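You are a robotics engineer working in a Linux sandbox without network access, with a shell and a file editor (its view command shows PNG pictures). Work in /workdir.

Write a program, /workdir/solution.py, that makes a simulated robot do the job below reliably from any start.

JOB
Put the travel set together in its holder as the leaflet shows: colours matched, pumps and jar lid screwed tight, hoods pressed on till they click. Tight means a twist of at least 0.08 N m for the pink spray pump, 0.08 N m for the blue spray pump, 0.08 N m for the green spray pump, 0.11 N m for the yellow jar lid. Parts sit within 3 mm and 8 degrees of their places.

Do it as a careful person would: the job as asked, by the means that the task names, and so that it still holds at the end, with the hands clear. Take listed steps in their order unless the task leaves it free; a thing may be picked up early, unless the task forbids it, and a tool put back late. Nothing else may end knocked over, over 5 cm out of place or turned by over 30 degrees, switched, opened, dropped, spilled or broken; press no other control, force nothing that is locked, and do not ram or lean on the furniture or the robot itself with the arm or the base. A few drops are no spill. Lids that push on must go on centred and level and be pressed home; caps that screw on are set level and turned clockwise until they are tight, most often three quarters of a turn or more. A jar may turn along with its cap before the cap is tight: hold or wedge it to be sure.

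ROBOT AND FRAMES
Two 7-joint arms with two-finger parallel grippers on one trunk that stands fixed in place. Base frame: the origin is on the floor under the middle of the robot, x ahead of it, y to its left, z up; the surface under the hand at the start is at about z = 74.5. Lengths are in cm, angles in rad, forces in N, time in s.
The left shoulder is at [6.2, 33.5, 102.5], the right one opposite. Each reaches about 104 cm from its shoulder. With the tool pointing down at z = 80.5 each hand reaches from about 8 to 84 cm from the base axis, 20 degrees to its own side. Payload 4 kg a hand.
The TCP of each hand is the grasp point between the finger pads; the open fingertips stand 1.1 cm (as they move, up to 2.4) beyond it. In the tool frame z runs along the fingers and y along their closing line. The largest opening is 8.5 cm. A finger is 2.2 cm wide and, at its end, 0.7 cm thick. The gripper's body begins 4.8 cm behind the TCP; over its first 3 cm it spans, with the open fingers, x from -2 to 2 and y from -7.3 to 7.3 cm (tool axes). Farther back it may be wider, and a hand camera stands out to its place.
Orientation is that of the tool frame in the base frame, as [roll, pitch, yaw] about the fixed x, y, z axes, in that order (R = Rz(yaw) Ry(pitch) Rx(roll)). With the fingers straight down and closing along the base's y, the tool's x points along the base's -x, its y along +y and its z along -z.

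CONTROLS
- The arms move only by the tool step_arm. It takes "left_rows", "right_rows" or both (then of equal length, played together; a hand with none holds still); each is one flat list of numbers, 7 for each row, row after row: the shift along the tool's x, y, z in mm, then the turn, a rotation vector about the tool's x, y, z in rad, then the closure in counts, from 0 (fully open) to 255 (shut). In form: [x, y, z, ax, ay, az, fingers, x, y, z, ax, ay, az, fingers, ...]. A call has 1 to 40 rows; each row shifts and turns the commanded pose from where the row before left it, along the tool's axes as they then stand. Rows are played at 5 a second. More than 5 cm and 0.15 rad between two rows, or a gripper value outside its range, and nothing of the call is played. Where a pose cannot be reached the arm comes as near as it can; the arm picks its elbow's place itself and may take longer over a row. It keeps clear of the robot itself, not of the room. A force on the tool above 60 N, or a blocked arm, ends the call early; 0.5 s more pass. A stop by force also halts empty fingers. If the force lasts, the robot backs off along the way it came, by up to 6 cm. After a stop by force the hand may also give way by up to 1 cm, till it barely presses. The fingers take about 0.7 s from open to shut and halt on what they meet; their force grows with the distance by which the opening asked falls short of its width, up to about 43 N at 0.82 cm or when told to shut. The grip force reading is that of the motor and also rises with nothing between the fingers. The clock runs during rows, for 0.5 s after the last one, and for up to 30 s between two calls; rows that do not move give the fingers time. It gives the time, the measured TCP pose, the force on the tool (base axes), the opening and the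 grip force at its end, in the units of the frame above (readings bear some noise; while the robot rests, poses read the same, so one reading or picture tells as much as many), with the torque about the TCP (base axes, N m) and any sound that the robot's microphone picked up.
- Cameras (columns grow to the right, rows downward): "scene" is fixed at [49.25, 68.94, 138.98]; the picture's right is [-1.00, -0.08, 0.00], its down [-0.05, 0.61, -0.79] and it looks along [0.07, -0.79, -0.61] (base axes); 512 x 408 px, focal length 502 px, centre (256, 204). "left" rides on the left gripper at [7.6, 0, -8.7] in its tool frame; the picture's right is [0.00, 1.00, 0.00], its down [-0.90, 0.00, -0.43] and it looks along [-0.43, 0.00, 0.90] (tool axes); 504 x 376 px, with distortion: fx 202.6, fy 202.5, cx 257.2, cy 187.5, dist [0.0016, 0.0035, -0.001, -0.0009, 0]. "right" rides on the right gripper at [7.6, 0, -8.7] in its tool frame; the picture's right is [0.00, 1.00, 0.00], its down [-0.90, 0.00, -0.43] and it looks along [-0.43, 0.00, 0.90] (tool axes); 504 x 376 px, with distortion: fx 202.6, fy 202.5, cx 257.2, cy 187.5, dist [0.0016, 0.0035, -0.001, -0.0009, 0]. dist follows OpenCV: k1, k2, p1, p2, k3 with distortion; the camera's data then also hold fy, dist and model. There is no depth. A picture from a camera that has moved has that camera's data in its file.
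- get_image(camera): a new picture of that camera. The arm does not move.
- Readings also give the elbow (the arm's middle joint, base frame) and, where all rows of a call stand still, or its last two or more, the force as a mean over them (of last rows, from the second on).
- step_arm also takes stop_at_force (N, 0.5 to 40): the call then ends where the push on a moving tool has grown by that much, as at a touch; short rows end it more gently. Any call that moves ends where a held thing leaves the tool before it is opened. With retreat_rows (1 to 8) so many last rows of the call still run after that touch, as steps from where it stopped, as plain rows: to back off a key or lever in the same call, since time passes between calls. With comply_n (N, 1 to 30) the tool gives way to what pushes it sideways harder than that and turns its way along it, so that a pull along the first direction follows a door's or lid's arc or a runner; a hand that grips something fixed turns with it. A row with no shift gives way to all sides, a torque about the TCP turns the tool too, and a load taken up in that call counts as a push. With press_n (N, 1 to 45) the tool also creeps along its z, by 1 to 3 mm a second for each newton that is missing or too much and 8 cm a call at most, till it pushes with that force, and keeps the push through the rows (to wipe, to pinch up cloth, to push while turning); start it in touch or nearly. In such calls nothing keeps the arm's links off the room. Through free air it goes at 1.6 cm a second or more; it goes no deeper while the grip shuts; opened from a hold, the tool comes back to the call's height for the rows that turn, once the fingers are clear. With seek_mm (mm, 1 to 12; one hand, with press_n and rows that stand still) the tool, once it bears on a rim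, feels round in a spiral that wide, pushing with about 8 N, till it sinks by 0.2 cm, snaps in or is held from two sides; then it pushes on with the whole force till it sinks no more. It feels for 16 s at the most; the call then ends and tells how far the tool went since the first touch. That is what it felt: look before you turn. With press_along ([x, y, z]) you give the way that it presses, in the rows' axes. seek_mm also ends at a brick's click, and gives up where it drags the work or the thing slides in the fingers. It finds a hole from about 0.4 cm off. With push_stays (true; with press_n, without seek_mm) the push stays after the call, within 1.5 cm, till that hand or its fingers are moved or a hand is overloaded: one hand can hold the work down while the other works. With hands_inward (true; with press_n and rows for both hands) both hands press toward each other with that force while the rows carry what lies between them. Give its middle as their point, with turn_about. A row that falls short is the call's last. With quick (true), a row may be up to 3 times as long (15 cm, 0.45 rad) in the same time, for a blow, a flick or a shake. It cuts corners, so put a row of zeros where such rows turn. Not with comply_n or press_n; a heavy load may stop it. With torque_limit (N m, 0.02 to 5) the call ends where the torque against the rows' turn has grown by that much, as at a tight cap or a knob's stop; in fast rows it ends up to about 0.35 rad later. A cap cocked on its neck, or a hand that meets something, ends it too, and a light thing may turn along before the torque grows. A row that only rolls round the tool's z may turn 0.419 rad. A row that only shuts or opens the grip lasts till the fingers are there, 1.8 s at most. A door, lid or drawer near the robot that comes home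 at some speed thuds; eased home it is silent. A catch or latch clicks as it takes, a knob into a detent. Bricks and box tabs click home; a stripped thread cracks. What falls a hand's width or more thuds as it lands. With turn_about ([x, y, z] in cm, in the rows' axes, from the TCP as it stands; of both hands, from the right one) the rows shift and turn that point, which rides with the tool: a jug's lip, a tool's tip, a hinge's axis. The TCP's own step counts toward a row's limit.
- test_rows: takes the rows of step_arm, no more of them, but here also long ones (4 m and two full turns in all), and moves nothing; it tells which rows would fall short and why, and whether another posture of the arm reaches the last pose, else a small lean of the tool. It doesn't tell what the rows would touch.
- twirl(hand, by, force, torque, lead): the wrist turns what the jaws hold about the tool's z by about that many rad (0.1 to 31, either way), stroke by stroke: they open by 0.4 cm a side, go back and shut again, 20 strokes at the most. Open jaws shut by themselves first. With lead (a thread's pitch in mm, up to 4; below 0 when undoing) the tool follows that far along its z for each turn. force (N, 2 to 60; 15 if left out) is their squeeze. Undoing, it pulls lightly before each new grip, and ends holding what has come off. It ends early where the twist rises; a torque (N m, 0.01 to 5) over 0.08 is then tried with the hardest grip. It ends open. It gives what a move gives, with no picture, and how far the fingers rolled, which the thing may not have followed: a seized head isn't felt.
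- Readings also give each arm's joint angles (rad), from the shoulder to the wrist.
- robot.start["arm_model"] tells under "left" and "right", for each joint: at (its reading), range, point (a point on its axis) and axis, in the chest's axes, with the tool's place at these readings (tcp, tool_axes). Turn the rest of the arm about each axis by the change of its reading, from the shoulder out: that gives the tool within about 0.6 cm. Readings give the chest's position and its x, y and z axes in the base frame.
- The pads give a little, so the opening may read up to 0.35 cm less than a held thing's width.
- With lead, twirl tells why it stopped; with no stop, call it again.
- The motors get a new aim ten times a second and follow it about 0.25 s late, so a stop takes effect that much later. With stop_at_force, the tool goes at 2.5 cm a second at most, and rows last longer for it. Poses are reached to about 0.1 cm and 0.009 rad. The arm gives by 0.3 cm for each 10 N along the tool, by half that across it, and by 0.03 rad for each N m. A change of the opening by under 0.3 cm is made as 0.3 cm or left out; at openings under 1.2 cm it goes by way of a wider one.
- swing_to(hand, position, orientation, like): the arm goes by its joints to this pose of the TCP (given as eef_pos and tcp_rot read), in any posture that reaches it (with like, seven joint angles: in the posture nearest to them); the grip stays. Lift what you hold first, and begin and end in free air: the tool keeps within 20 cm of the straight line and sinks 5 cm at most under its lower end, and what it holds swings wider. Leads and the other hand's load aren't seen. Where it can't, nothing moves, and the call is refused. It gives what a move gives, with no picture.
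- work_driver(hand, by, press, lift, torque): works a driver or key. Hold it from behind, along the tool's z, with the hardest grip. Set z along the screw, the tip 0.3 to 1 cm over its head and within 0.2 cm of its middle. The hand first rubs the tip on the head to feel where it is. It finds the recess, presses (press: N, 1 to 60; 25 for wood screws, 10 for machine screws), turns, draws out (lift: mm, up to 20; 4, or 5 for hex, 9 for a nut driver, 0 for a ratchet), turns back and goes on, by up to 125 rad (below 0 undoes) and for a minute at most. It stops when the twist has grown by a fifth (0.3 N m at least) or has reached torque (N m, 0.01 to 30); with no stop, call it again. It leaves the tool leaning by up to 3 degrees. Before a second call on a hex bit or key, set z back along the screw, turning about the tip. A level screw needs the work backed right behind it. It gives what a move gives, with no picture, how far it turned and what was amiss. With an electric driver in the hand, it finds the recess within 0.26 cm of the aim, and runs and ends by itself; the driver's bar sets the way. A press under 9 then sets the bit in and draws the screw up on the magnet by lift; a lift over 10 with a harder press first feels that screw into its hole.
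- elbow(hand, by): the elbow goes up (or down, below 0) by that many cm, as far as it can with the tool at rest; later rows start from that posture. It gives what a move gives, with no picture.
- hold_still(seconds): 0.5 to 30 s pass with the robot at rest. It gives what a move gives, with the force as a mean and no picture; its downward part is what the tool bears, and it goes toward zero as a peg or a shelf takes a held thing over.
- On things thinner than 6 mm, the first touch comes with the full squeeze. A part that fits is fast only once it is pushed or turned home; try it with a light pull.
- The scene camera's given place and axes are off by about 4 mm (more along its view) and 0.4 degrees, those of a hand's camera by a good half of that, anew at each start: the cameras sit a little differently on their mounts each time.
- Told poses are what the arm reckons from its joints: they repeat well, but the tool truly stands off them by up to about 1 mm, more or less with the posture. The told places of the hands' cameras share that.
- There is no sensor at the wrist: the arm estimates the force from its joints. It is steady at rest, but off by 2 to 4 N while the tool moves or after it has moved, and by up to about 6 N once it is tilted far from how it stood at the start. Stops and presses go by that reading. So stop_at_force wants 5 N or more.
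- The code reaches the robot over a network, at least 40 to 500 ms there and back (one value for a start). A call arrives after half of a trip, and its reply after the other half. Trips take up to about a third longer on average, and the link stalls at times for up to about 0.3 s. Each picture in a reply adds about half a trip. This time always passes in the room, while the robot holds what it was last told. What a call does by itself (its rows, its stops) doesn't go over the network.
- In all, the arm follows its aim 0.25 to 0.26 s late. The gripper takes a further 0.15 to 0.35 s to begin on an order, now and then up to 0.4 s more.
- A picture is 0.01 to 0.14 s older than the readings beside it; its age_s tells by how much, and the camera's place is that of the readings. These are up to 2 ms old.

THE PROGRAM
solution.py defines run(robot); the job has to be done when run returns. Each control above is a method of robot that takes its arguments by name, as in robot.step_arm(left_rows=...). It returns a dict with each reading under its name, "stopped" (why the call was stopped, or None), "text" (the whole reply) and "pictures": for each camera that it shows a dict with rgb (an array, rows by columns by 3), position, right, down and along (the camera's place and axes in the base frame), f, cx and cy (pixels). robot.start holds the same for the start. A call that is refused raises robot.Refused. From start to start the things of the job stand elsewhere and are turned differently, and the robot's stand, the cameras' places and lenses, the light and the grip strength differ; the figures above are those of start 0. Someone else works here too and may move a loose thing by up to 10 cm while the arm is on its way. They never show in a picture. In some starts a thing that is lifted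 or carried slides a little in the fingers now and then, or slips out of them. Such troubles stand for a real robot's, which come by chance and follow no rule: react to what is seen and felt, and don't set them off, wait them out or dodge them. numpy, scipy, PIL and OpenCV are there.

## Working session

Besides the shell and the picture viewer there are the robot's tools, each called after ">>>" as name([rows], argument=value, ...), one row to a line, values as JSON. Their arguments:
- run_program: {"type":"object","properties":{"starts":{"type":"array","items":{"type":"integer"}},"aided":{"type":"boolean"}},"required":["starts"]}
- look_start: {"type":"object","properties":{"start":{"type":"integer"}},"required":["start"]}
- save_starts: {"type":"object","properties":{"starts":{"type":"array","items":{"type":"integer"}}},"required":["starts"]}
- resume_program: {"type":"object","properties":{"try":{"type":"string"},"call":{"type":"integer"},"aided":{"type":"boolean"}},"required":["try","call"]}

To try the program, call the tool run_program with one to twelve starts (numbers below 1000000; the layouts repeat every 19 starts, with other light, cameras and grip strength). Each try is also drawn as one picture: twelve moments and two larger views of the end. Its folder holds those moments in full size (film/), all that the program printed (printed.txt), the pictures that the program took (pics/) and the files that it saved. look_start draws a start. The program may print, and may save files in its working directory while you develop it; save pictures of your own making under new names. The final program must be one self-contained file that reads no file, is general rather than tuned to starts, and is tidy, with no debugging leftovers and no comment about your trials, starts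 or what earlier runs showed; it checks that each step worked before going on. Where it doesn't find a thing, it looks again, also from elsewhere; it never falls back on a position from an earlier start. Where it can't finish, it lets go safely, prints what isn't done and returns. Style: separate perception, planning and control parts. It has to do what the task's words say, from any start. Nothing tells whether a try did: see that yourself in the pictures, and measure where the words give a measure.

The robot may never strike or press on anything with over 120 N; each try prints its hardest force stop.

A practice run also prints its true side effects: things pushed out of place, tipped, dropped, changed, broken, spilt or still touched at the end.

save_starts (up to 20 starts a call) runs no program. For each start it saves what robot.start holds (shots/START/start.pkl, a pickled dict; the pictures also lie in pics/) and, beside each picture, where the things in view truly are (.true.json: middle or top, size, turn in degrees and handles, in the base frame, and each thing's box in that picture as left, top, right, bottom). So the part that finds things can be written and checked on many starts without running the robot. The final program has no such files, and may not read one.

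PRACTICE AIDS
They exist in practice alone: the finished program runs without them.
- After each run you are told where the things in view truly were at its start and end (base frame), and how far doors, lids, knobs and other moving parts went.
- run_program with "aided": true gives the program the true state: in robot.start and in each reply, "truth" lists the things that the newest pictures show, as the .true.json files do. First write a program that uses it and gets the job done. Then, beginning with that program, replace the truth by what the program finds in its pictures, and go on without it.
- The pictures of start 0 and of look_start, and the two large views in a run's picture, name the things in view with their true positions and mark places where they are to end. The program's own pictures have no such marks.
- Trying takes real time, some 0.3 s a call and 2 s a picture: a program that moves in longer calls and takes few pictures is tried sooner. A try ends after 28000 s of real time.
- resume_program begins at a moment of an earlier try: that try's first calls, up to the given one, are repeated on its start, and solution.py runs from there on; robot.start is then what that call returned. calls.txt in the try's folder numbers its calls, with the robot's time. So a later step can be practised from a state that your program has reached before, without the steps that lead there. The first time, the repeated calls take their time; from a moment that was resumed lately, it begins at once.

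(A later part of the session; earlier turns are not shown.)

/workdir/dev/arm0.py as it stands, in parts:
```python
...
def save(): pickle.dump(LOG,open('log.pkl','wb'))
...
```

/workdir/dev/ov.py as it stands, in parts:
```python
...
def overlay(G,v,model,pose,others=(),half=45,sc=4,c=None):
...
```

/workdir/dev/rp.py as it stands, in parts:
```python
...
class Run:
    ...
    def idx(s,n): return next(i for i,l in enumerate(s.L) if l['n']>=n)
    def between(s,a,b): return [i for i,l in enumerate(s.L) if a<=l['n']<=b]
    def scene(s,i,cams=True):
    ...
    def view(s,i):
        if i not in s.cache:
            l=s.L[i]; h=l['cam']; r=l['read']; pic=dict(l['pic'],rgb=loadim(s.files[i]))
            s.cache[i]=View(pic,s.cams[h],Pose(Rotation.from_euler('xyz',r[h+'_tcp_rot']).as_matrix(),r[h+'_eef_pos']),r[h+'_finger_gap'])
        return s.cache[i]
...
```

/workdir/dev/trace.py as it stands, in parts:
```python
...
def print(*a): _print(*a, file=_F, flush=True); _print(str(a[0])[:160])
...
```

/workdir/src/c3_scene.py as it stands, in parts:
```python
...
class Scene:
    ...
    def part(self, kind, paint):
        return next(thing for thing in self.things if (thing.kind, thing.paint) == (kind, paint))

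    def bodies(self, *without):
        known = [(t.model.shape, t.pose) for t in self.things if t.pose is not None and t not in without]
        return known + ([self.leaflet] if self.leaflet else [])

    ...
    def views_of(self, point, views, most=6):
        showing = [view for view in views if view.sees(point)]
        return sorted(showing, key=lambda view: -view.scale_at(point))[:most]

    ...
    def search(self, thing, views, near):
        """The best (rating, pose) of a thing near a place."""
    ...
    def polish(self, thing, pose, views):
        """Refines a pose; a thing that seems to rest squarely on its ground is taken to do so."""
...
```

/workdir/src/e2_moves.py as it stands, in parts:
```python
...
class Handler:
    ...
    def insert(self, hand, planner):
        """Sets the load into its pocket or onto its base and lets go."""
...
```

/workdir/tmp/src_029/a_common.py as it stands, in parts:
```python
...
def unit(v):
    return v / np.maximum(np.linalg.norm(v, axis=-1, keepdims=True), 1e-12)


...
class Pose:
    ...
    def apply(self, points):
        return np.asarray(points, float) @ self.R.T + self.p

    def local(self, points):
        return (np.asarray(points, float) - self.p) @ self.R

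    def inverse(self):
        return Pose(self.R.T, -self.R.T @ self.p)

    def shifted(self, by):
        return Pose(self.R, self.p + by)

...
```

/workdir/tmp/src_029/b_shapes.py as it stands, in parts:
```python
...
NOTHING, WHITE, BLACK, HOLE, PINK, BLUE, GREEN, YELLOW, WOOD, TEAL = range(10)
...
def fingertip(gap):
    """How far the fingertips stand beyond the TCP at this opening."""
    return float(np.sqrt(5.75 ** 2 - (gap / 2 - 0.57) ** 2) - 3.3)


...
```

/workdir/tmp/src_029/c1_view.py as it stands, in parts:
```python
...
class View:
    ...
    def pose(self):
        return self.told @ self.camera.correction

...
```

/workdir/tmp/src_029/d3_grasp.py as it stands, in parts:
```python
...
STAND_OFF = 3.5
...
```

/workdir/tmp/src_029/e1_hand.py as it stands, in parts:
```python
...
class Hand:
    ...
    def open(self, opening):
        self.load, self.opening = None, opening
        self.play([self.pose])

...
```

```bash
cd /workdir && python - <<'EOF'
import sys; sys.path.insert(0,'/workdir/dev')
from rp import *
for name in ('029_start126','027_start107'):
    R=Run(name); S=R.scene(23)
    for t in S.things:
        if t.pose is not None and t.kind in('pump','hood','board'): print(name,t.name,t.pose.p,t.pose.axis)
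EOF
grep -v nearmast runs/029_start131/trace.txt | sed 's/np.float64//g; s/array//g; s/  */ /g' | grep -B6 -A14 "no grip" | cut -c1-200 | head -50; cat dev/trace.py | head -120
```

```text
029_start126 pump rack [ 41.69 -34.85  74.5 ] [-0. -0.  1.]
029_start126 bottle board [42.67 16.93 74.5 ] [-0. -0.  1.]
029_start126 pink pump [ 47.61 -19.73  75.76] [ 1.    0.04 -0.  ]
029_start126 blue pump [ 43.99 -45.59  76.56] [ 0.97 -0.25 -0.  ]
029_start126 green pump [ 49.57 -36.52  76.56] [-0.24 -0.97 -0.  ]
029_start126 pink hood [ 30.78 -35.27  76.73] [ 0.93  0.13 -0.36]
029_start126 blue hood [ 35.18 -29.79  77.9 ] [-0.  0. -1.]
029_start126 green hood [ 48.59 -42.05  77.9 ] [-0.  0. -1.]
027_start107 pump rack [ 41.68 -34.73  74.5 ] [-0. -0.  1.]
027_start107 bottle board [42.74 17.08 74.5 ] [-0. -0.  1.]
027_start107 pink pump [ 47.63 -19.64  75.76] [1.   0.03 0.  ]
027_start107 blue pump [ 43.94 -45.37  76.56] [ 0.97 -0.25 -0.  ]
027_start107 green pump [ 49.56 -36.41  76.56] [-0.24 -0.97 -0.  ]
027_start107 pink hood [ 32.25 -34.94  75.3 ] [0. 0. 1.]
027_start107 blue hood [ 35.22 -29.64  75.3 ] [ 0. -0.  1.]
027_start107 green hood [ 48.54 -41.93  77.9 ] [-0. -0. -1.]
 548.7 #311 plan ('left', (14.7), 'w2.5+0.7', 'tilt 19 yaw 89', 'RELAY')
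 564.3 #316 drift pink pump (([ 0.67, 0.09, -0.03]), ([-0. , 0. , -0.3])) 
 569.5 #318 drift pink pump (([ 0.94, -0.01, 0.24]), ([ 0. , -0. , -0.5])) 
 580.9 #325 in hand None pred fit 
 586.1 #328 in hand None pred fit 
 598.6 #331 touch True left [-0.01 -0.04 1.18] F [0.2, -0.7, 3.1]
 602.2 #333 !! setback no grip takes the pink pump to its place ['_run_code', '<module>', 'run', 'run', 'assemble', 'advance', 'bring']
pink pump: no grip takes the pink pump to its place
 612.9 #342 set blue pump LOOSE UNFAST 
 612.9 #342 == blue pump 0.0
 631.7 #353 located [ 30.99 -20.49 76.36] [-0.79 0.4 -0.47] 
 631.7 #353 plan ('right', (10.1), 'w0.4+1.9', 'tilt 28 yaw 153', 'RELAY')
 643.4 #356 drift blue pump (([-0.46, 0.3 , -0.09]), ([0., 0., 0.])) 
 647.8 #358 drift blue pump (([-0.54, 0.3 , -0.39]), ([-0. , -0. , -0.1])) 
 658.5 #365 in hand None pred fit 
 667.3 #368 in hand None pred fit 
 680.0 #371 touch True left [-0.07 0.03 0.47] F [0.1, 1.1, -2.1]
 694.7 #382 located [30.42 -1.35 75.76] [ 0.03 -1. -0. ] 
 694.7 #382 plan ('left', (7.9), 'w2.5+1.9', 'tilt 30 yaw -88', '')
 708.9 #387 drift blue pump (([0.68, 0.35, 0.06]), ([0. , 0. , 2.3])) 
 714.5 #389 drift blue pump (([0.97, 0.46, 0.44]), ([ 0. , 0. , -0.7])) 
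 726.0 #396 in hand None pred fit 

# ---- dev-only tracing
import pickle as _pk, time as _tm, traceback as _tb, os as _os
np.set_printoptions(suppress=True, linewidth=220, precision=2)
_J = {}; _LOG = []; _TR = {}
def _clock(): return _J['job'].hands[0].readings.get('clock', 0)
_F = open('trace.txt', 'w')
_print = print
def print(*a): _print(*a, file=_F, flush=True); _print(str(a[0])[:160])
def _say(*a): _print('%6.1f #%d' % (_clock(), _J['n']), *a, file=_F, flush=True)
def _true(t):
    for n, v in _TR.items():
        if n.split()[-1] == t.name.split()[-1] and (not t.is_part or n.split()[0] == t.name.split()[0]): return v
def _err(t, pose):
    v = _true(t)
    if v is None or pose is None: return ''
    return 'err %s tilt %.0f/%s' % (np.round((pose.apply(t.model.shape.middle) - v['centre']) * 10).astype(int), np.degrees(angle_between(pose.axis, Z)), v.get('tilt'))
def _wrap(cls, name, before=None, after=None):
    f = getattr(cls, name)
    def g(self, *a, **k):
        c = before(self, *a, **k) if before else None
        r = f(self, *a, **k)
        if after: after(self, r, c, *a, **k)
        return r
    setattr(cls, name, g)
_call = Hand.call
class _Spy:
    def __init__(s, robot): s.r = robot; s.start = robot.start; s.Refused = robot.Refused
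    def __getattr__(s, name):
        def f(**k):
            _J['n'] += 1
            if 'job' in _J and _clock() > 3200: raise TimeoutError('dev cutoff')
            r = getattr(s.r, name)(**k)
            for t in r.get('truth') or (): _TR[t['name']] = t
            odd = {a[:70]: str(v)[:110] for a, v in r.items() if not a.startswith(('left_', 'right_', 'chest')) and a not in ('text', 'truth', 'pictures', 'clock', 'stopped') and 'joints allow' not in a and v is not None and not (name == 'test_rows' and 'fall short' not in a) and 'as was asked' not in str(v) and 'amount asked' not in str(v)}
            if name == 'elbow': _say('    ELBOW', k['hand'], _J['job'].hands[0].readings[k['hand'] + '_elbow'], '->', r[k['hand'] + '_elbow'], 'tcp', np.subtract(r[k['hand'] + '_eef_pos'], _J['job'].hands[0].readings[k['hand'] + '_eef_pos'])); odd = {a: v for a, v in odd.items() if 'out of reach' not in a}
            for h in ('left', 'right'):
                e = r.get(h + '_elbow')
                if e is not None and name == 'step_arm' and np.hypot(e[0] + 5, e[1]) < 11: _say('    nearmast', h, e, [f.name for f in _tb.extract_stack()[-9:-2] if f.name != 'g'])
            if odd and name != 'get_image': _say('   ', name, odd)
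            if name == 'get_image':
                h = k['camera']; rd = _J['job'].hands[0].readings
                _LOG.append(dict(n=_J['n'], cam=h, truth=r.get('truth'), read={a: v for a, v in rd.items() if a.startswith(h)}, stack=[f.name for f in _tb.extract_stack()[-12:]], state=_state(),
                                 pic={a: v for a, v in r['pictures'][h].items() if a != 'rgb'}))
            return r
        return f
def _pp(P): return None if P is None else (P.R, P.p)
def _state():
    j = _J['job']; S = j.scene
    return dict(things=[(_pp(t.pose), t.last_seen, t.seat is not None, _pp(t.in_seat), t.fastened) for t in S.things], cams=[_pp(h.camera.correction) for h in j.hands],
                fix=[x and (x[0].solids, _pp(x[1])) for x in (S.leaflet, S.towel)], parked=[h.parked for h in j.hands], opening=[h.opening for h in j.hands],
                loads=[h.load and (h.load.name, _pp(h.grip.held), h.grip.width) for h in j.hands])
def _desc(t): return 'tilt %.0f yaw %.0f' % (np.degrees(angle_between(t.axis, -Z)), np.degrees(t.yaw))
_wrap(Job, '__init__', after=lambda s, *a: _J.update(job=s))
_wrap(Job, 'take_stock', after=lambda s, *a: _say('stock', 'leaflet' if s.scene.leaflet[0].width < 100 else 'NO LEAFLET', [t.name for t in s.scene.things if t.pose is None], [(np.degrees(rotvec(h.camera.correction.R)), h.camera.correction.p) for h in s.hands], 'cpu %.0f' % _tm.process_time()))
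_wrap(Job, 'advance', before=lambda s, p, sp: (_say('==', p.name, sp), _J.setdefault('states', {}).update({_J['n']: _state()})))
_wrap(Job, 'locate', after=lambda s, r, c, p: _say('  located', p.centre, p.pose.axis, _err(p, p.pose)))
_wrap(Job, 'inspect_set', after=lambda s, r, c, p: _say('  set', _err(s.scene.holder, s.scene.holder.pose), p.name, 'seated' if p.seat else 'LOOSE', 'fast' if p.fastened else 'UNFAST', _err(p, p.pose)))
_wrap(Planner, 'plan', after=lambda s, t, c, *a: _say('  plan', t and (t.hand.side, round(t.cost, 1), 'w%.1f+%.1f' % (t.grip.width, t.opening - t.grip.width), _desc(t.tool), 'RELAY' if t.rest else '')))
_wrap(Scene, 'drift', after=lambda s, d, c, t, v: _say('    drift', t.name, d and ((d.apply(t.centre) - t.centre) * 10, np.degrees(rotvec(d.R)).round(1)), _err(t, d and d @ t.pose)))
def _inhand(s, r, c, part, held, view, *a):
    m = part.model.shape.middle
    _say('    in hand', r and ('SLID', (r.apply(m) - held.apply(m)) * 10, round(np.degrees(rotvec(r.R @ held.R.T))[1], 1)), 'pred', _err(part, view.tool @ held), 'fit', _err(part, r and view.tool @ r))
_wrap(Scene, 'slid_pose', after=_inhand)
_wrap(Hand, 'touch', after=lambda s, r, c, goal, force, *a, **k: (r or force < 7) and _say('    touch', r, 'left', s.pose.p - goal.p, 'F', s.reading('force')))
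_wrap(Hand, 'twist', after=lambda s, r, c, *a: _say('    twist %.0f' % np.degrees(r[0]), r[1], 'z %.2f' % s.pose.p[2], 'gap', s.gap, 'T', s.reading('torque')[2], 'P' * (a[2] > 0.3)))
_wrap(Hand, 'press', after=lambda s, r, c, f, rows: rows > 3 and _say('    press', f, 'z %.2f' % s.pose.p[2]))
_wrap(Planner, 'nudge', after=lambda s, t, c: _say('  NUDGE', t and (t[0].side, t[1].p, _desc(t[1]), t[2])))
_wrap(Hand, 'swing', before=lambda s, p, j: _say('    SWING', p.p, _desc(p), s.joints))
_wrap(Handler, 'feel_in', before=lambda s, h, tool, *a: _say('    feel', _desc(tool)))
def _sb(self, *a):
    Exception.__init__(self, *a); _say('  !! setback', *a, [f.name for f in _tb.extract_stack()[-9:-1] if f.name != 'g'])
Setback.__init__ = _sb
_cs = Scene.check_seated
def _check(self, focus, views):
    for part in self.seated:
        o = self.bodies(part); pose = refine(part.model, part.pose, views, o, SEATED); e, sh = presence(part.model, pose, views, o)
        d = pose.p - self.goal(part).p; tl = np.degrees(angle_between(pose.axis, Z))
        if part is focus or sh < 0.55 and e > 100: _say('    seated?', part.name, 'px %.0f share %.2f' % (e, sh), d * 10, 'tilt %.1f' % tl)
    _cs(self, focus, views)
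Scene.check_seated = _check
_run = run
def run(robot):
    _J['n'] = 0
    try: _run(_Spy(robot))
    except TimeoutError: print('DEV CUTOFF')
    except Exception: print(_tb.format_exc()[-1500:])
    _say('cpu %.0f' % _tm.process_time())
    _pk.dump((_LOG, _J.get('states')), open('log.pkl', 'wb'))
```

```bash
cd /workdir && cat dev/ov.py | head -40; python - <<'EOF'
import sys; sys.path.insert(0,'/workdir/dev')
from rp import *
R=Run('029_start126')
for a,b in((0,74),(340,420),(420,470),(537,549),(570,578),(625,634)):
    ii=R.between(a,b); S=R.scene(ii[-1]+1); rack=S.things[1]; t=S.part('pump',GREEN)
    vs=S.views_of(rack.centre,[R.view(i) for i in ii])
    if not vs: continue
    r,p=S.polish(rack,rack.pose,vs); print(a,b,len(vs),round(r,2),p.p-rack.pose.p,np.degrees(p.yaw-rack.pose.yaw).round(1))
last=None
for i in range(23,len(R.L)):
    st=R.L[i]['state']['things']; S=None
    p=st[9][0]
    if p is not None and (last is None or np.abs(p[1]-last).max()>0.1): print(R.L[i]['n'],p[1],p[0][:,2]); last=p[1]
EOF
grep -v nearmast runs/029_start126/trace.txt | sed 's/np.float64//g; s/array//g; s/  */ /g' | awk '/== blue pump/{f=1} f' | grep -v twist| head -32 | cut -c1-170
```

```text
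import sys; sys.path.insert(0,'/workdir/dev')
import glob
def build(*names):
    g={}
    for f in sorted(glob.glob('/workdir/src/*.py')):
        if not names or f.split('/')[-1][0] in names: exec(compile(open(f).read(),f,'exec'),g)
    return g
import numpy as np, cv2
PAL=np.array([[0,0,60],[200,200,200],[0,0,0],[60,60,60],[255,60,160],[0,80,255],[0,220,0],[255,255,0],[150,100,40],[0,170,170]],np.uint8)
def mkviews(G,L,cams=None):
    cams=cams or {h:G['Camera']() for h in('left','right')}
    V=[]
    for l in L:
        h=l['cam']; r=l['read']
        if h=='scene': continue
        v=G['View'](l['pic'],cams[h],G['Pose'](G['Rotation'].from_euler('xyz',r[h+'_tcp_rot']).as_matrix(),r[h+'_eef_pos']),r[h+'_finger_gap'])
        v.tag=l['tag']; v.hand=h; V.append(v)
    return V,cams
def overlay(G,v,model,pose,others=(),half=45,sc=4,c=None):
    o=G['Outline'](model,pose,v,list(others),2.5)
    c=v.project(pose.apply(model.shape.middle) if c is None else c); x0,y0=np.clip(np.round(c).astype(int),0,[503,375])-half
    im=np.pad(v.rgb,((half+1,half+1),(half+1,half+1),(0,0)))[y0+half+1:y0+3*half+1,x0+half+1:x0+3*half+1]
    im=cv2.resize(im,None,fx=sc,fy=sc,interpolation=cv2.INTER_CUBIC)
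    im=np.clip(im*(140/max(60,np.percentile(im,75))),0,255).astype(np.uint8)
    for p,s,k in zip(o.pixels,o.support(),o.paints):
        q=((p-[x0,y0]+0.5)*sc-0.5)*16
        cv2.circle(im,(int(q[0]),int(q[1])),10,(255,0,0) if s<0.4 else ((0,255,255) if k==1 else (255,255,255)),-1,cv2.LINE_AA,4)
    return im
def tpose(G,t): return G['Pose'](G['rot'](G['Z']*np.radians(t['yaw'])),np.r_[t['centre'][:2],t['foot_top_z'][0]])
0 74 6 1.67 [ 0.04 -0.02 -0.  ] 0.1
340 420 5 1.46 [0.02 0.18 0.  ] -0.1
420 470 1 1.65 [ 0.06  0.04 -0.  ] 0.1
537 549 3 1.63 [ 0.01  0.08 -0.  ] 0.2
570 578 3 1.63 [ 0.02  0.13 -0.  ] 0.0
625 634 3 1.61 [0.04 0.06 0.  ] 0.0
80 [ 49.57 -36.52  76.56] [-0.24 -0.97 -0.  ]
551 [ 49.61 -36.41  76.56] [-0.23 -0.97 -0.  ]
581 [ 49.11 -36.38  76.56] [-0.26 -0.97 -0.  ]
628 [ 50.32 -36.57  76.56] [-0.25 -0.97 -0.  ]
637 [ 49.33 -36.43  76.56] [-0.22 -0.98 -0.  ]
648 [ 50.52 -36.59  76.56] [-0.22 -0.98 -0.  ]
657 [ 50.14 -36.6   76.56] [-0.22 -0.98 -0.  ]
689 [ 60.37 -31.33  75.76] [-0.14 -0.99 -0.  ]
709 [ 59.12 -31.51  75.76] [-0.13 -0.99 -0.  ]
718 [ 59.01 -31.21  75.89] [-0.13 -0.99 -0.06]
738 [ 48.58 -11.03  75.25] [-1.    0.   -0.01]
747 [ 48.68 -10.8   75.76] [-1. -0. -0.]
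774 [32.52 -9.81 82.75] [ 0. -0.  1.]
840 [32.52 -9.81 82.2 ] [ 0. -0.  1.]
849 [32.56 -9.92 82.2 ] [0. 0. 1.]
 587.8 #396 == blue pump 0.0
 598.8 #405 located [ 44.86 -45.74 76.56] [ 0.97 -0.26 -0. ] 
 598.8 #405 plan ('right', (8.9), 'w0.4+1.9', 'tilt 6 yaw 165', 'RELAY')
 609.4 #408 drift blue pump (([ 0.22, 1.54, -0.11]), ([0. , 0. , 0.1])) 
 613.8 #410 drift blue pump (([ 0.53, 1.81, -0.02]), ([0. , 0. , 0.4])) 
 621.9 #417 in hand None pred fit 
 626.4 #420 in hand None pred fit 
 637.1 #423 touch True left [-0.01 -0.14 0.83] F [-0.1, 0.3, 0.6]
 649.6 #434 located [ 42.34 -14.66 75.76] [-0.73 -0.68 -0. ] 
 649.6 #434 plan ('left', (10.1), 'w2.5+1.9', 'tilt 45 yaw 43', '')
 662.6 #439 drift blue pump (([ 0.31, -0.38, -0.07]), ([ 0. , -0. , 0.1])) 
 668.0 #441 drift blue pump (([ 0.29, -0.44, -0.19]), ([ 0. , -0. , -0.3])) 
 677.4 #448 in hand None pred fit 
 683.0 #451 in hand None pred fit 
 683.0 #451 drift holder (([0.01, 0.28, 0.13]), ([-0. , -0.1, 0.2])) 
 686.4 #453 in hand None pred fit 
 686.4 #453 drift holder (([0.03, 0.05, 0.21]), ([-0.1, -0.2, 0.4])) 
 686.4 #453 feel tilt 45 yaw -102
 699.9 #458 touch True left [0.1 0.04 1.22] F [-0.3, 0.6, 0.9]
 707.1 #463 drift holder (([-0.07, 0.81, -0.14]), ([-0. , 0.3, 0.1])) 
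 707.1 #464 ELBOW left [7.91, 5.5, 134.3] -> [18.59, 15.79, 138.7] tcp [ 0.01 -0.05 0.01]
 821.2 #528 ELBOW left [4.1, -1.61, 126.28] -> [17.51, 14.49, 138.49] tcp [ 0.04 -0.03 -0.02]
 832.8 #537 seated? blue pump px 1153 share 0.94 [-0.24 -0.38 -4.26] tilt 2.8
 832.8 #537 set blue pump seated fast 
 832.8 #537 == green pump 0.0
 848.4 #548 located [ 49.39 -37.3 76.56] [-0.23 -0.97 -0. ] 
 848.4 #548 plan ('right', (15.6), 'w0.4+0.7', 'tilt 31 yaw 74', 'RELAY')
 854.5 #551 drift green pump (([ 0.63, -0.54, -0.02]), ([-0. , 0. , -0.1])) 
 859.4 #553 drift green pump (([ 0.79, -0.22, -0.09]), ([ 0. , -0. , 0.4])) 
 866.7 #559 !! setback the fingers shut to 0.0 cm instead of 0.4 cm ['run', 'run', 'assemble', 'advance', 'bring', 'pick', 'shut_on']
green pump: the fingers shut to 0.0 cm instead of 0.4 cm
 876.1 #569 set green pump LOOSE UNFAST 
```

```bash
cd /workdir && for d in runs/02[6-9]_*; do [ -f $d/trace.txt ] && awk -v d=${d#runs/} '/ == /{part=$4" "$5} / plan \(/{c=$0; sub(/.*float64\(/,"",c); sub(/\).*/,"",c); if (c+0>12.5) {l=$0; sub(/.*plan/,"",l); gsub(/np.float64/,"",l); print d, part, l}} /setback/&&!/nowhere/{l=$0; sub(/.*setback/,"",l); sub(/\[.*/,"",l); print d, "   !!", l}' $d/trace.txt; done | cut -c1-150; python - <<'EOF'
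import sys; sys.path.insert(0,'/workdir/dev')
from rp import *
from PIL import Image
R=Run('029_start126')
ims=[]
for i in R.between(550,556):
    S=R.scene(i); v=R.view(i); t=S.part('pump',GREEN)
    ims.append(overlay(G,v,t.model,t.pose,S.bodies(t),half=110,sc=3))
Image.fromarray(np.hstack(ims)).save('tmp/a.png')
EOF
```

```text
027_start102    !!  the holder is no longer where it was 
027_start103    !!  the green hood is no longer where it was 
027_start105    !!  no grip takes the pink hood to its place 
027_start110    !!  the blue bottle is no longer where it was 
027_start112 pink pump  ('right', (14.4), 'w0.4+0.7', 'tilt 39 yaw 104', 'RELAY')
027_start118    !!  the green bottle is no longer where it was 
027_start118    !!  the blue pump slipped out of the fingers 
027_start119    !!  no grip takes the pink pump to its place 
029_start126    !!  the holder is no longer where it was 
029_start126 green pump  ('right', (15.6), 'w0.4+0.7', 'tilt 31 yaw 74', 'RELAY')
029_start126    !!  the fingers shut to 0.0 cm instead of 0.4 cm 
029_start126    !!  no grip takes the green pump to its place 
029_start126    !!  no grip takes the green pump to its place 
029_start126 green pump  ('right', (15.1), 'w0.4+0.7', 'tilt 35 yaw -107', 'RELAY')
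029_start126    !!  the green pump slipped out of the fingers 
029_start128    !!  the green bottle slipped out of the fingers 
029_start128    !!  the blue hood is no longer where it was 
029_start131 pink pump  ('left', (14.7), 'w2.5+0.7', 'tilt 19 yaw 89', 'RELAY')
029_start131    !!  no grip takes the pink pump to its place 
029_start132    !!  the green bottle is no longer where it was 
029_start132    !!  the pink hood is no longer where it was 
029_start132    !!  the pink hood slipped out of the fingers 
029_start136    !!  the pink pump is no longer where it was 
029_start138    !!  the blue hood is no longer where it was 
```

View /workdir/tmp/a.png

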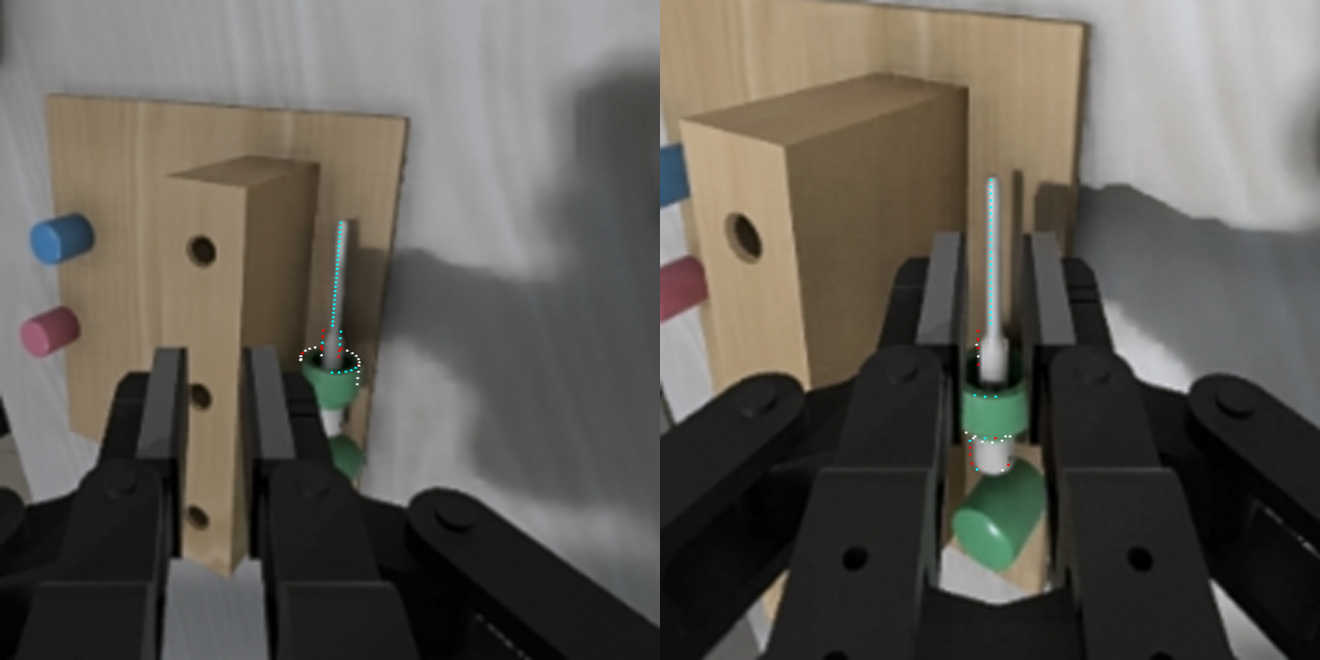

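```bash
cd /workdir && python - <<'EOF'
import sys; sys.path.insert(0,'/workdir/dev')
from rp import *
import glob,os,re
def show(name,n,part):
    R=Run(name); i=R.idx(n); S=R.scene(i); v=R.view(i); t=next(t for t in S.things if t.name==part)
    tool=v.tool.shifted(-STAND_OFF*unit(Z-v.tool.R[2,1]*v.tool.R[:,1]))
    held=tool.inverse()@t.pose
    zs=np.linspace(-6.2,-1.5,8); pts=held.apply(np.outer(zs,Z))
    print(name,n,'slant %.2f'%tool.R[2,1],'across',pts[:,0].round(1),'depth',(fingertip(0.4)-pts[:,2]).round(1))
for f in sorted(glob.glob('runs/02[79]_*/trace.txt')):
    L=open(f).read().split('\n'); part=None
    for k,l in enumerate(L):
        if ' == ' in l: part=' '.join(l.split('==')[1].split()[:2])
        if ' plan (' in l and 'w0.4' in l and 'drift' in L[k+2]:
            show(f.split('/')[1],int(re.search(r'#(\d+)',L[k+2]).group(1)),part); print('     ',l.split('plan')[1].replace('np.float64',''),[x.split('setback')[1][:40] for x in L[k+3:k+7] if 'setback' in x])
EOF
grep -v nearmast runs/027_start107/trace.txt | sed 's/np.float64//g; s/array//g; s/  */ /g' | awk '/== green pump/{f=1} f' | grep -v twist| head -16 | cut -c1-170
```

```text
027_start101 455 slant 0.11 across [ 0.9  0.3 -0.3 -0.9 -1.6 -2.2 -2.8 -3.4] depth [0.2 0.4 0.7 1.  1.3 1.5 1.8 2.1]
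       ('right', (11.8), 'w0.4+1.9', 'tilt 25 yaw 139', 'RELAY') []
027_start104 387 slant -0.04 across [ 0.9  0.3 -0.3 -1.  -1.6 -2.2 -2.8 -3.5] depth [0.4 0.6 0.9 1.1 1.4 1.6 1.9 2.1]
       ('right', (8.2), 'w0.4+1.9', 'tilt 22 yaw -151', 'RELAY') []
027_start104 514 slant 0.19 across [ 1.1  0.5 -0.2 -0.9 -1.5 -2.2 -2.9 -3.5] depth [0.6 0.6 0.7 0.8 0.9 1.  1.1 1.2]
       ('right', (9.1), 'w0.4+1.2', 'tilt 13 yaw 139', 'RELAY') []
027_start107 374 slant -0.01 across [-1.  -0.3  0.3  1.   1.7  2.4  3.   3.7] depth [0.8 0.8 0.7 0.7 0.7 0.6 0.6 0.6]
       ('right', (8.8), 'w0.4+1.9', 'tilt 3 yaw -15', 'RELAY') []
027_start110 556 slant 0.02 across [ 2.   1.3  0.6 -0.  -0.7 -1.4 -2.1 -2.7] depth [0.7 0.8 0.8 0.8 0.9 0.9 1.  1. ]
       ('right', (9.0), 'w0.4+1.9', 'tilt 4 yaw -87', 'RELAY') []
027_start112 300 slant 0.34 across [ 2.2  1.7  1.1  0.6  0.  -0.5 -1.1 -1.7] depth [-1.3 -0.9 -0.5 -0.2  0.2  0.6  1.   1.4]
       ('right', (14.4), 'w0.4+0.7', 'tilt 39 yaw 104', 'RELAY') []
027_start112 437 slant -0.02 across [-1.1 -0.5  0.2  0.8  1.4  2.   2.6  3.2] depth [-5.  -5.3 -5.6 -5.9 -6.1 -6.4 -6.7 -7. ]
       ('right', (8.6), 'w0.4+1.9', 'tilt 4 yaw 153', 'RELAY') []
029_start125 259 slant 0.01 across [-0.6  0.   0.7  1.3  1.9  2.5  3.2  3.8] depth [ 0.9  0.6  0.4  0.1 -0.1 -0.4 -0.6 -0.9]
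       ('right', (9.2), 'w0.4+1.9', 'tilt 22 yaw -81', 'RELAY') []
029_start126 410 slant -0.09 across [ 0.6 -0.  -0.7 -1.4 -2.  -2.7 -3.4 -4.1] depth [0.8 0.8 0.8 0.8 0.9 0.9 0.9 1. ]
       ('right', (8.9), 'w0.4+1.9', 'tilt 6 yaw 165', 'RELAY') []
029_start126 553 slant -0.52 across [ 0.8  0.1 -0.6 -1.2 -1.9 -2.6 -3.2 -3.9] depth [0.2 0.2 0.3 0.3 0.4 0.4 0.5 0.5]
       ('right', (15.6), 'w0.4+0.7', 'tilt 31 yaw 74', 'RELAY') [' the fingers shut to 0.0 cm instead of 0']
029_start126 659 slant 0.57 across [-0.9 -0.3  0.4  1.1  1.7  2.4  3.1  3.7] depth [0.3 0.4 0.4 0.5 0.6 0.7 0.8 0.9]
       ('right', (15.1), 'w0.4+0.7', 'tilt 35 yaw -107', 'RELAY') [' the green pump slipped out of the finge']
029_start126 720 slant 0.24 across [ 1.2  0.5 -0.2 -0.8 -1.5 -2.2 -2.8 -3.5] depth [0.7 0.6 0.5 0.5 0.4 0.3 0.2 0.1]
       ('right', (10.6), 'w0.4+1.2', 'tilt 15 yaw 81', 'RELAY') []
029_start128 309 slant 0.00 across [-0.5  0.2  0.8  1.5  2.1  2.8  3.5  4.1] depth [ 0.9  0.7  0.6  0.4  0.3  0.1 -0.  -0.2]
       ('right', (10.1), 'w0.4+1.2', 'tilt 13 yaw 158', 'RELAY') []
029_start128 447 slant 0.24 across [ 1.   0.3 -0.4 -1.  -1.7 -2.3 -3.  -3.7] depth [0.4 0.5 0.6 0.8 0.9 1.  1.2 1.3]
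       ('right', (9.5), 'w0.4+1.2', 'tilt 18 yaw -59', 'RELAY') []
029_start131 358 slant -0.19 across [-2.1 -1.4 -0.8 -0.1  0.6  1.3  1.9  2.6] depth [0.6 0.6 0.5 0.5 0.5 0.4 0.4 0.4]
       ('right', (10.1), 'w0.4+1.9', 'tilt 28 yaw 153', 'RELAY') []
029_start133 397 slant -0.06 across [ 2.6  1.9  1.3  0.6 -0.  -0.7 -1.4 -2. ] depth [0.1 0.2 0.4 0.5 0.7 0.8 1.  1.1]
       ('right', (8.6), 'w0.4+1.9', 'tilt 14 yaw -141', 'RELAY') []
 889.2 #522 == green pump 0.0
 904.6 #533 located [ 49.37 -37.32 76.56] [-0.24 -0.97 -0. ] 
 904.6 #533 plan None
 904.6 #533 NUDGE ('right', ([ 50.04, -37.38, 80.19]), 'tilt 0 yaw -19', ([ 2.38, -0.31, 0. ]))
 910.5 #536 drift green pump (([-0.39, 0.17, 0.08]), ([ 0. , -0. , 0.7])) 
 922.3 #542 touch True left [ 0.02 -0.01 1.03] F [3.5, -1.6, 2.2]
 948.6 #562 located [ 75.32 -45.87 75.76] [-0.34 -0.94 0. ] 
 948.6 #562 plan ('right', (8.6), 'w2.5+1.9', 'tilt 30 yaw 70', '')
 955.5 #565 drift green pump (([-0.2 , -0.48, -0.06]), ([-0., 0., -1.])) 
 960.7 #567 drift green pump (([-0.83, -0.54, -0.12]), ([-0. , 0. , -0.6])) 
 971.5 #574 in hand None pred fit 
 978.1 #577 in hand None pred fit 
 978.1 #577 drift holder (([ 0.25, -0.34, -0.21]), ([-0. , 0.3, -0.1])) 
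 981.1 #579 in hand None pred fit 
 981.1 #579 drift holder (([ 0.33, -0.07, -0.35]), ([0. , 0.3, 0.1])) 
 981.1 #579 feel tilt 60 yaw -62
```

```bash
cd /workdir && sed -n '/^def rack_shape/,/^def board/p' src/b_shapes.py; grep -n "BOARD_TOP\b" src/b_shapes.py | head -3; python - <<'EOF'
import sys; sys.path.insert(0,'/workdir/dev')
from rp import *
R=Run('029_start126')
for n in (549,579,635,656):
    S=R.scene(R.idx(n)); t=S.part('pump',GREEN); rack=S.things[1]
    print(n,rack.pose.local(t.pose.apply(np.outer([-6.2,0,1.5,3.5],Z))).tolist().__repr__()[:0],rack.pose.local(t.pose.apply(np.outer([-6.2,0,1.5,3.5],Z))).round(1).tolist(), rack.pose.local(S.part('hood',GREEN).pose.p))
EOF
grep -l "NUDGE (" runs/*/trace.txt; grep -h -A4 "NUDGE (" runs/0[12]*/trace.txt | grep "NUDGE (\|located" | sed 's/np.float64//g; s/array//g; s/  */ /g' | cut -c1-150 | tail -40
```

```text
def rack_shape():
    return Shape([box(about(0, 21), about(0, 19), (0, BOARD_TOP), WOOD),
                  box(about(0, 17), about(4.5, 3.4), (BOARD_TOP, 7.4), WOOD)]
                 + [drum(0.58, about(7.4, SKIN), HOLE, x, 4.5) for x in (-6, 0, 6)])


def fingertip(gap):
    """How far the fingertips stand beyond the TCP at this opening."""
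    return float(np.sqrt(5.75 ** 2 - (gap / 2 - 0.57) ** 2) - 3.3)


def hand_shape(gap, fingers_only=False):
    """The gripper with its camera and wrist, in the tool frame."""
    tip, pad = fingertip(gap), gap / 2
    solids = [box(about(0, 4), about(0, min(14.6, 12.4 + gap / 2)), (-7.8, -4.8), BLACK)]
    for side in (-1, 1):
        solids += [box(about(0, 2.2), (side * pad, side * (pad + 0.8)), (tip - 3.8, tip), BLACK),
                   box(about(0, 2.2), (side * pad, side * (pad + 1.45)), (tip - 3.8, tip - 1.6), BLACK),
                   box(about(0, 3.9), (side * pad, side * (pad + 3.05)), (-5.5, tip - 3.6), BLACK)]
    if not fingers_only:
        solids += [drum(4.3, (-14, -6.3), BLACK), drum(4.8, (-30, -14), BLACK),
                   box((3, 9.6), about(0, 4.4), (-12.5, -8), BLACK),
                   box((-7, -3), about(0, 4), (-13.5, -8.5), BLACK)]
    return Shape(solids)
144:BOARD_TOP = 0.8
202:    return Shape([box(about(0, 22), about(0, 18), (0, BOARD_TOP), WOOD)])
206:    return Shape([box(about(0, 21), about(0, 19), (0, BOARD_TOP), WOOD),
549  [[-6.7, 7.9, 2.1], [-0.5, 8.1, 2.1], [1.0, 8.1, 2.1], [3.0, 8.1, 2.1]] [5.11 8.54 3.4 ]
579  [[-6.6, 7.6, 2.1], [-0.4, 7.6, 2.1], [1.1, 7.6, 2.1], [3.1, 7.6, 2.1]] [5.12 8.53 3.4 ]
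635  [[-6.6, 7.6, 2.1], [-0.4, 7.8, 2.1], [1.1, 7.8, 2.1], [3.1, 7.9, 2.1]] [5.15 8.54 3.4 ]
656  [[-6.7, 8.4, 2.1], [-0.5, 8.6, 2.1], [1.0, 8.7, 2.1], [3.0, 8.8, 2.1]] [5.16 8.57 3.4 ]
runs/020_start17/trace.txt
runs/020_start9/trace.txt
runs/023_start17/trace.txt
runs/027_start107/trace.txt
runs/027_start112/trace.txt
runs/029_start126/trace.txt
runs/029_start128/trace.txt
runs/029_start131/trace.txt
 435.4 #273 located [ 41.89 -28.75 76.56] [ 0.02 -1. -0. ] err [ 0 -1 0] tilt 90/90
 435.4 #273 NUDGE ('right', ([ 41.67, -28.58, 80.19]), 'tilt 0 yaw -4', ([-2.38, -0.31, 0. ]))
 471.5 #293 located [ 40.7 -28.84 76.56] [ 0.03 -1. -0. ] err [-1 -1 0] tilt 90/90
 420.3 #304 NUDGE ('right', ([ 51.44, -30.75, 80.19]), 'tilt 0 yaw -131', ([-2.38, -0.31, 0. ]))
 449.8 #324 located [ 51.6 -30.85 76.56] [ 0.86 0.51 -0. ] err [1 1 0] tilt 90/90
 449.8 #324 NUDGE ('right', ([ 51.48, -30.98, 80.21]), 'tilt 0 yaw -131', ([-2.38, -0.31, 0. ]))
 482.9 #344 located [ 50.78 -29.85 76.56] [ 0.82 0.58 -0. ] err [1 0 0] tilt 90/90
 482.9 #344 NUDGE ('right', ([ 50.6 , -29.91, 80.21]), 'tilt 0 yaw -131', ([-2.38, -0.31, 0. ]))
 516.4 #364 located [ 50.22 -29.26 76.56] [ 0.75 0.66 -0. ] err [1 1 0] tilt 90/90
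 780.2 #527 NUDGE ('right', ([ 57.59, -36.61, 80.19]), 'tilt 0 yaw 4', ([-1.46, 1.9 , 0. ]))
 810.0 #547 located [ 57.79 -36.6 76.56] [ 0.74 -0.67 -0. ] err [1 1 0] tilt 90/90
 810.0 #547 NUDGE ('right', ([ 57.68, -36.47, 80.15]), 'tilt 0 yaw 4', ([-1.46, -1.9 , 0. ]))
 841.7 #567 located [ 56.61 -37.97 76.56] [ 0.74 -0.67 -0. ] err [1 2 0] tilt 90/90
 841.7 #567 NUDGE ('right', ([ 56.38, -37.96, 80.17]), 'tilt 0 yaw -19', ([-0.31, -2.38, 0. ]))
 872.5 #587 located [ 55.98 -38.72 76.56] [ 0.8 -0.6 0. ] err [1 1 1] tilt 90/88
 872.5 #587 NUDGE ('right', ([ 55.91, -38.53, 80.17]), 'tilt 0 yaw -146', ([ 0.31, -2.38, 0. ]))
 411.8 #253 NUDGE ('right', ([ 41.83, -28.55, 80.16]), 'tilt 0 yaw -4', ([-2.38, 0.31, 0. ]))
 448.4 #273 located [ 42.2 -28.74 76.56] [ 0.01 -1. -0. ] err [ 0 -1 0] tilt 90/90
 448.4 #273 NUDGE ('right', ([ 41.76, -28.55, 80.2 ]), 'tilt 0 yaw -4', ([-2.38, 0.31, 0. ]))
 484.8 #293 located [ 40.72 -28.71 76.56] [ 0.01 -1. -0. ] err [-1 -1 0] tilt 90/90
 904.6 #533 NUDGE ('right', ([ 50.04, -37.38, 80.19]), 'tilt 0 yaw -19', ([ 2.38, -0.31, 0. ]))
 948.6 #562 located [ 75.32 -45.87 75.76] [-0.34 -0.94 0. ] 
 446.9 #255 NUDGE ('right', ([ 41.68, -28.3 , 80.17]), 'tilt 0 yaw -4', ([-2.38, -0.31, 0. ]))
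 484.0 #275 located [ 42.2 -28.57 76.56] [ 0.04 -1. -0. ] 
 484.0 #275 NUDGE ('right', ([ 41.67, -28.38, 80.19]), 'tilt 0 yaw -4', ([-2.38, 0.31, 0. ]))
 520.6 #295 located [ 40.72 -28.57 76.56] [ 0.02 -1. -0. ] 
 926.0 #614 NUDGE ('right', ([ 49.8 , -37.31, 80.21]), 'tilt 0 yaw -11', ([ 2.38, -0.31, 0. ]))
 956.7 #634 located [ 49.12 -37.34 76.56] [-0.22 -0.98 -0. ] 
 956.7 #634 NUDGE ('right', ([ 49.98, -37.45, 80.18]), 'tilt 0 yaw -19', ([ 2.38, -0.31, 0. ]))
 988.1 #654 located [ 49.95 -37.5 76.56] [-0.22 -0.98 -0. ] 
1038.2 #695 NUDGE ('right', ([ 59.8 , -31.7 , 79.35]), 'tilt 0 yaw 139', ([-2.38, -0.31, 0. ]))
1069.8 #715 located [ 58.89 -32.13 75.83] [-0.13 -0.99 -0.06] 
 283.0 #199 NUDGE ('left', ([47.46, 8.11, 81.37]), 'tilt 0 yaw -131', ([-2.38, -0.31, 0. ]))
 311.5 #217 located [45.52 6.98 76.1 ] [ 0.14 -0.99 0. ] 
 430.2 #251 NUDGE ('right', ([ 41.64, -28.35, 80.21]), 'tilt 0 yaw -4', ([-2.38, 0.31, 0. ]))
 468.7 #271 located [ 42.4 -28.62 76.56] [ 0.02 -1. -0. ] 
 468.7 #271 NUDGE ('right', ([ 41.62, -28.41, 80.2 ]), 'tilt 0 yaw -4', ([-2.38, 0.31, 0. ]))
 511.6 #291 located [ 42.12 -28.64 76.56] [-0.01 -1. -0. ] 
 511.6 #291 NUDGE ('right', ([ 41.65, -28.43, 80.2 ]), 'tilt 0 yaw -4', ([-2.38, 0.31, 0. ]))
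 548.7 #311 located [ 40.12 -28.52 76.56] [-0.03 -1. -0. ] 
```

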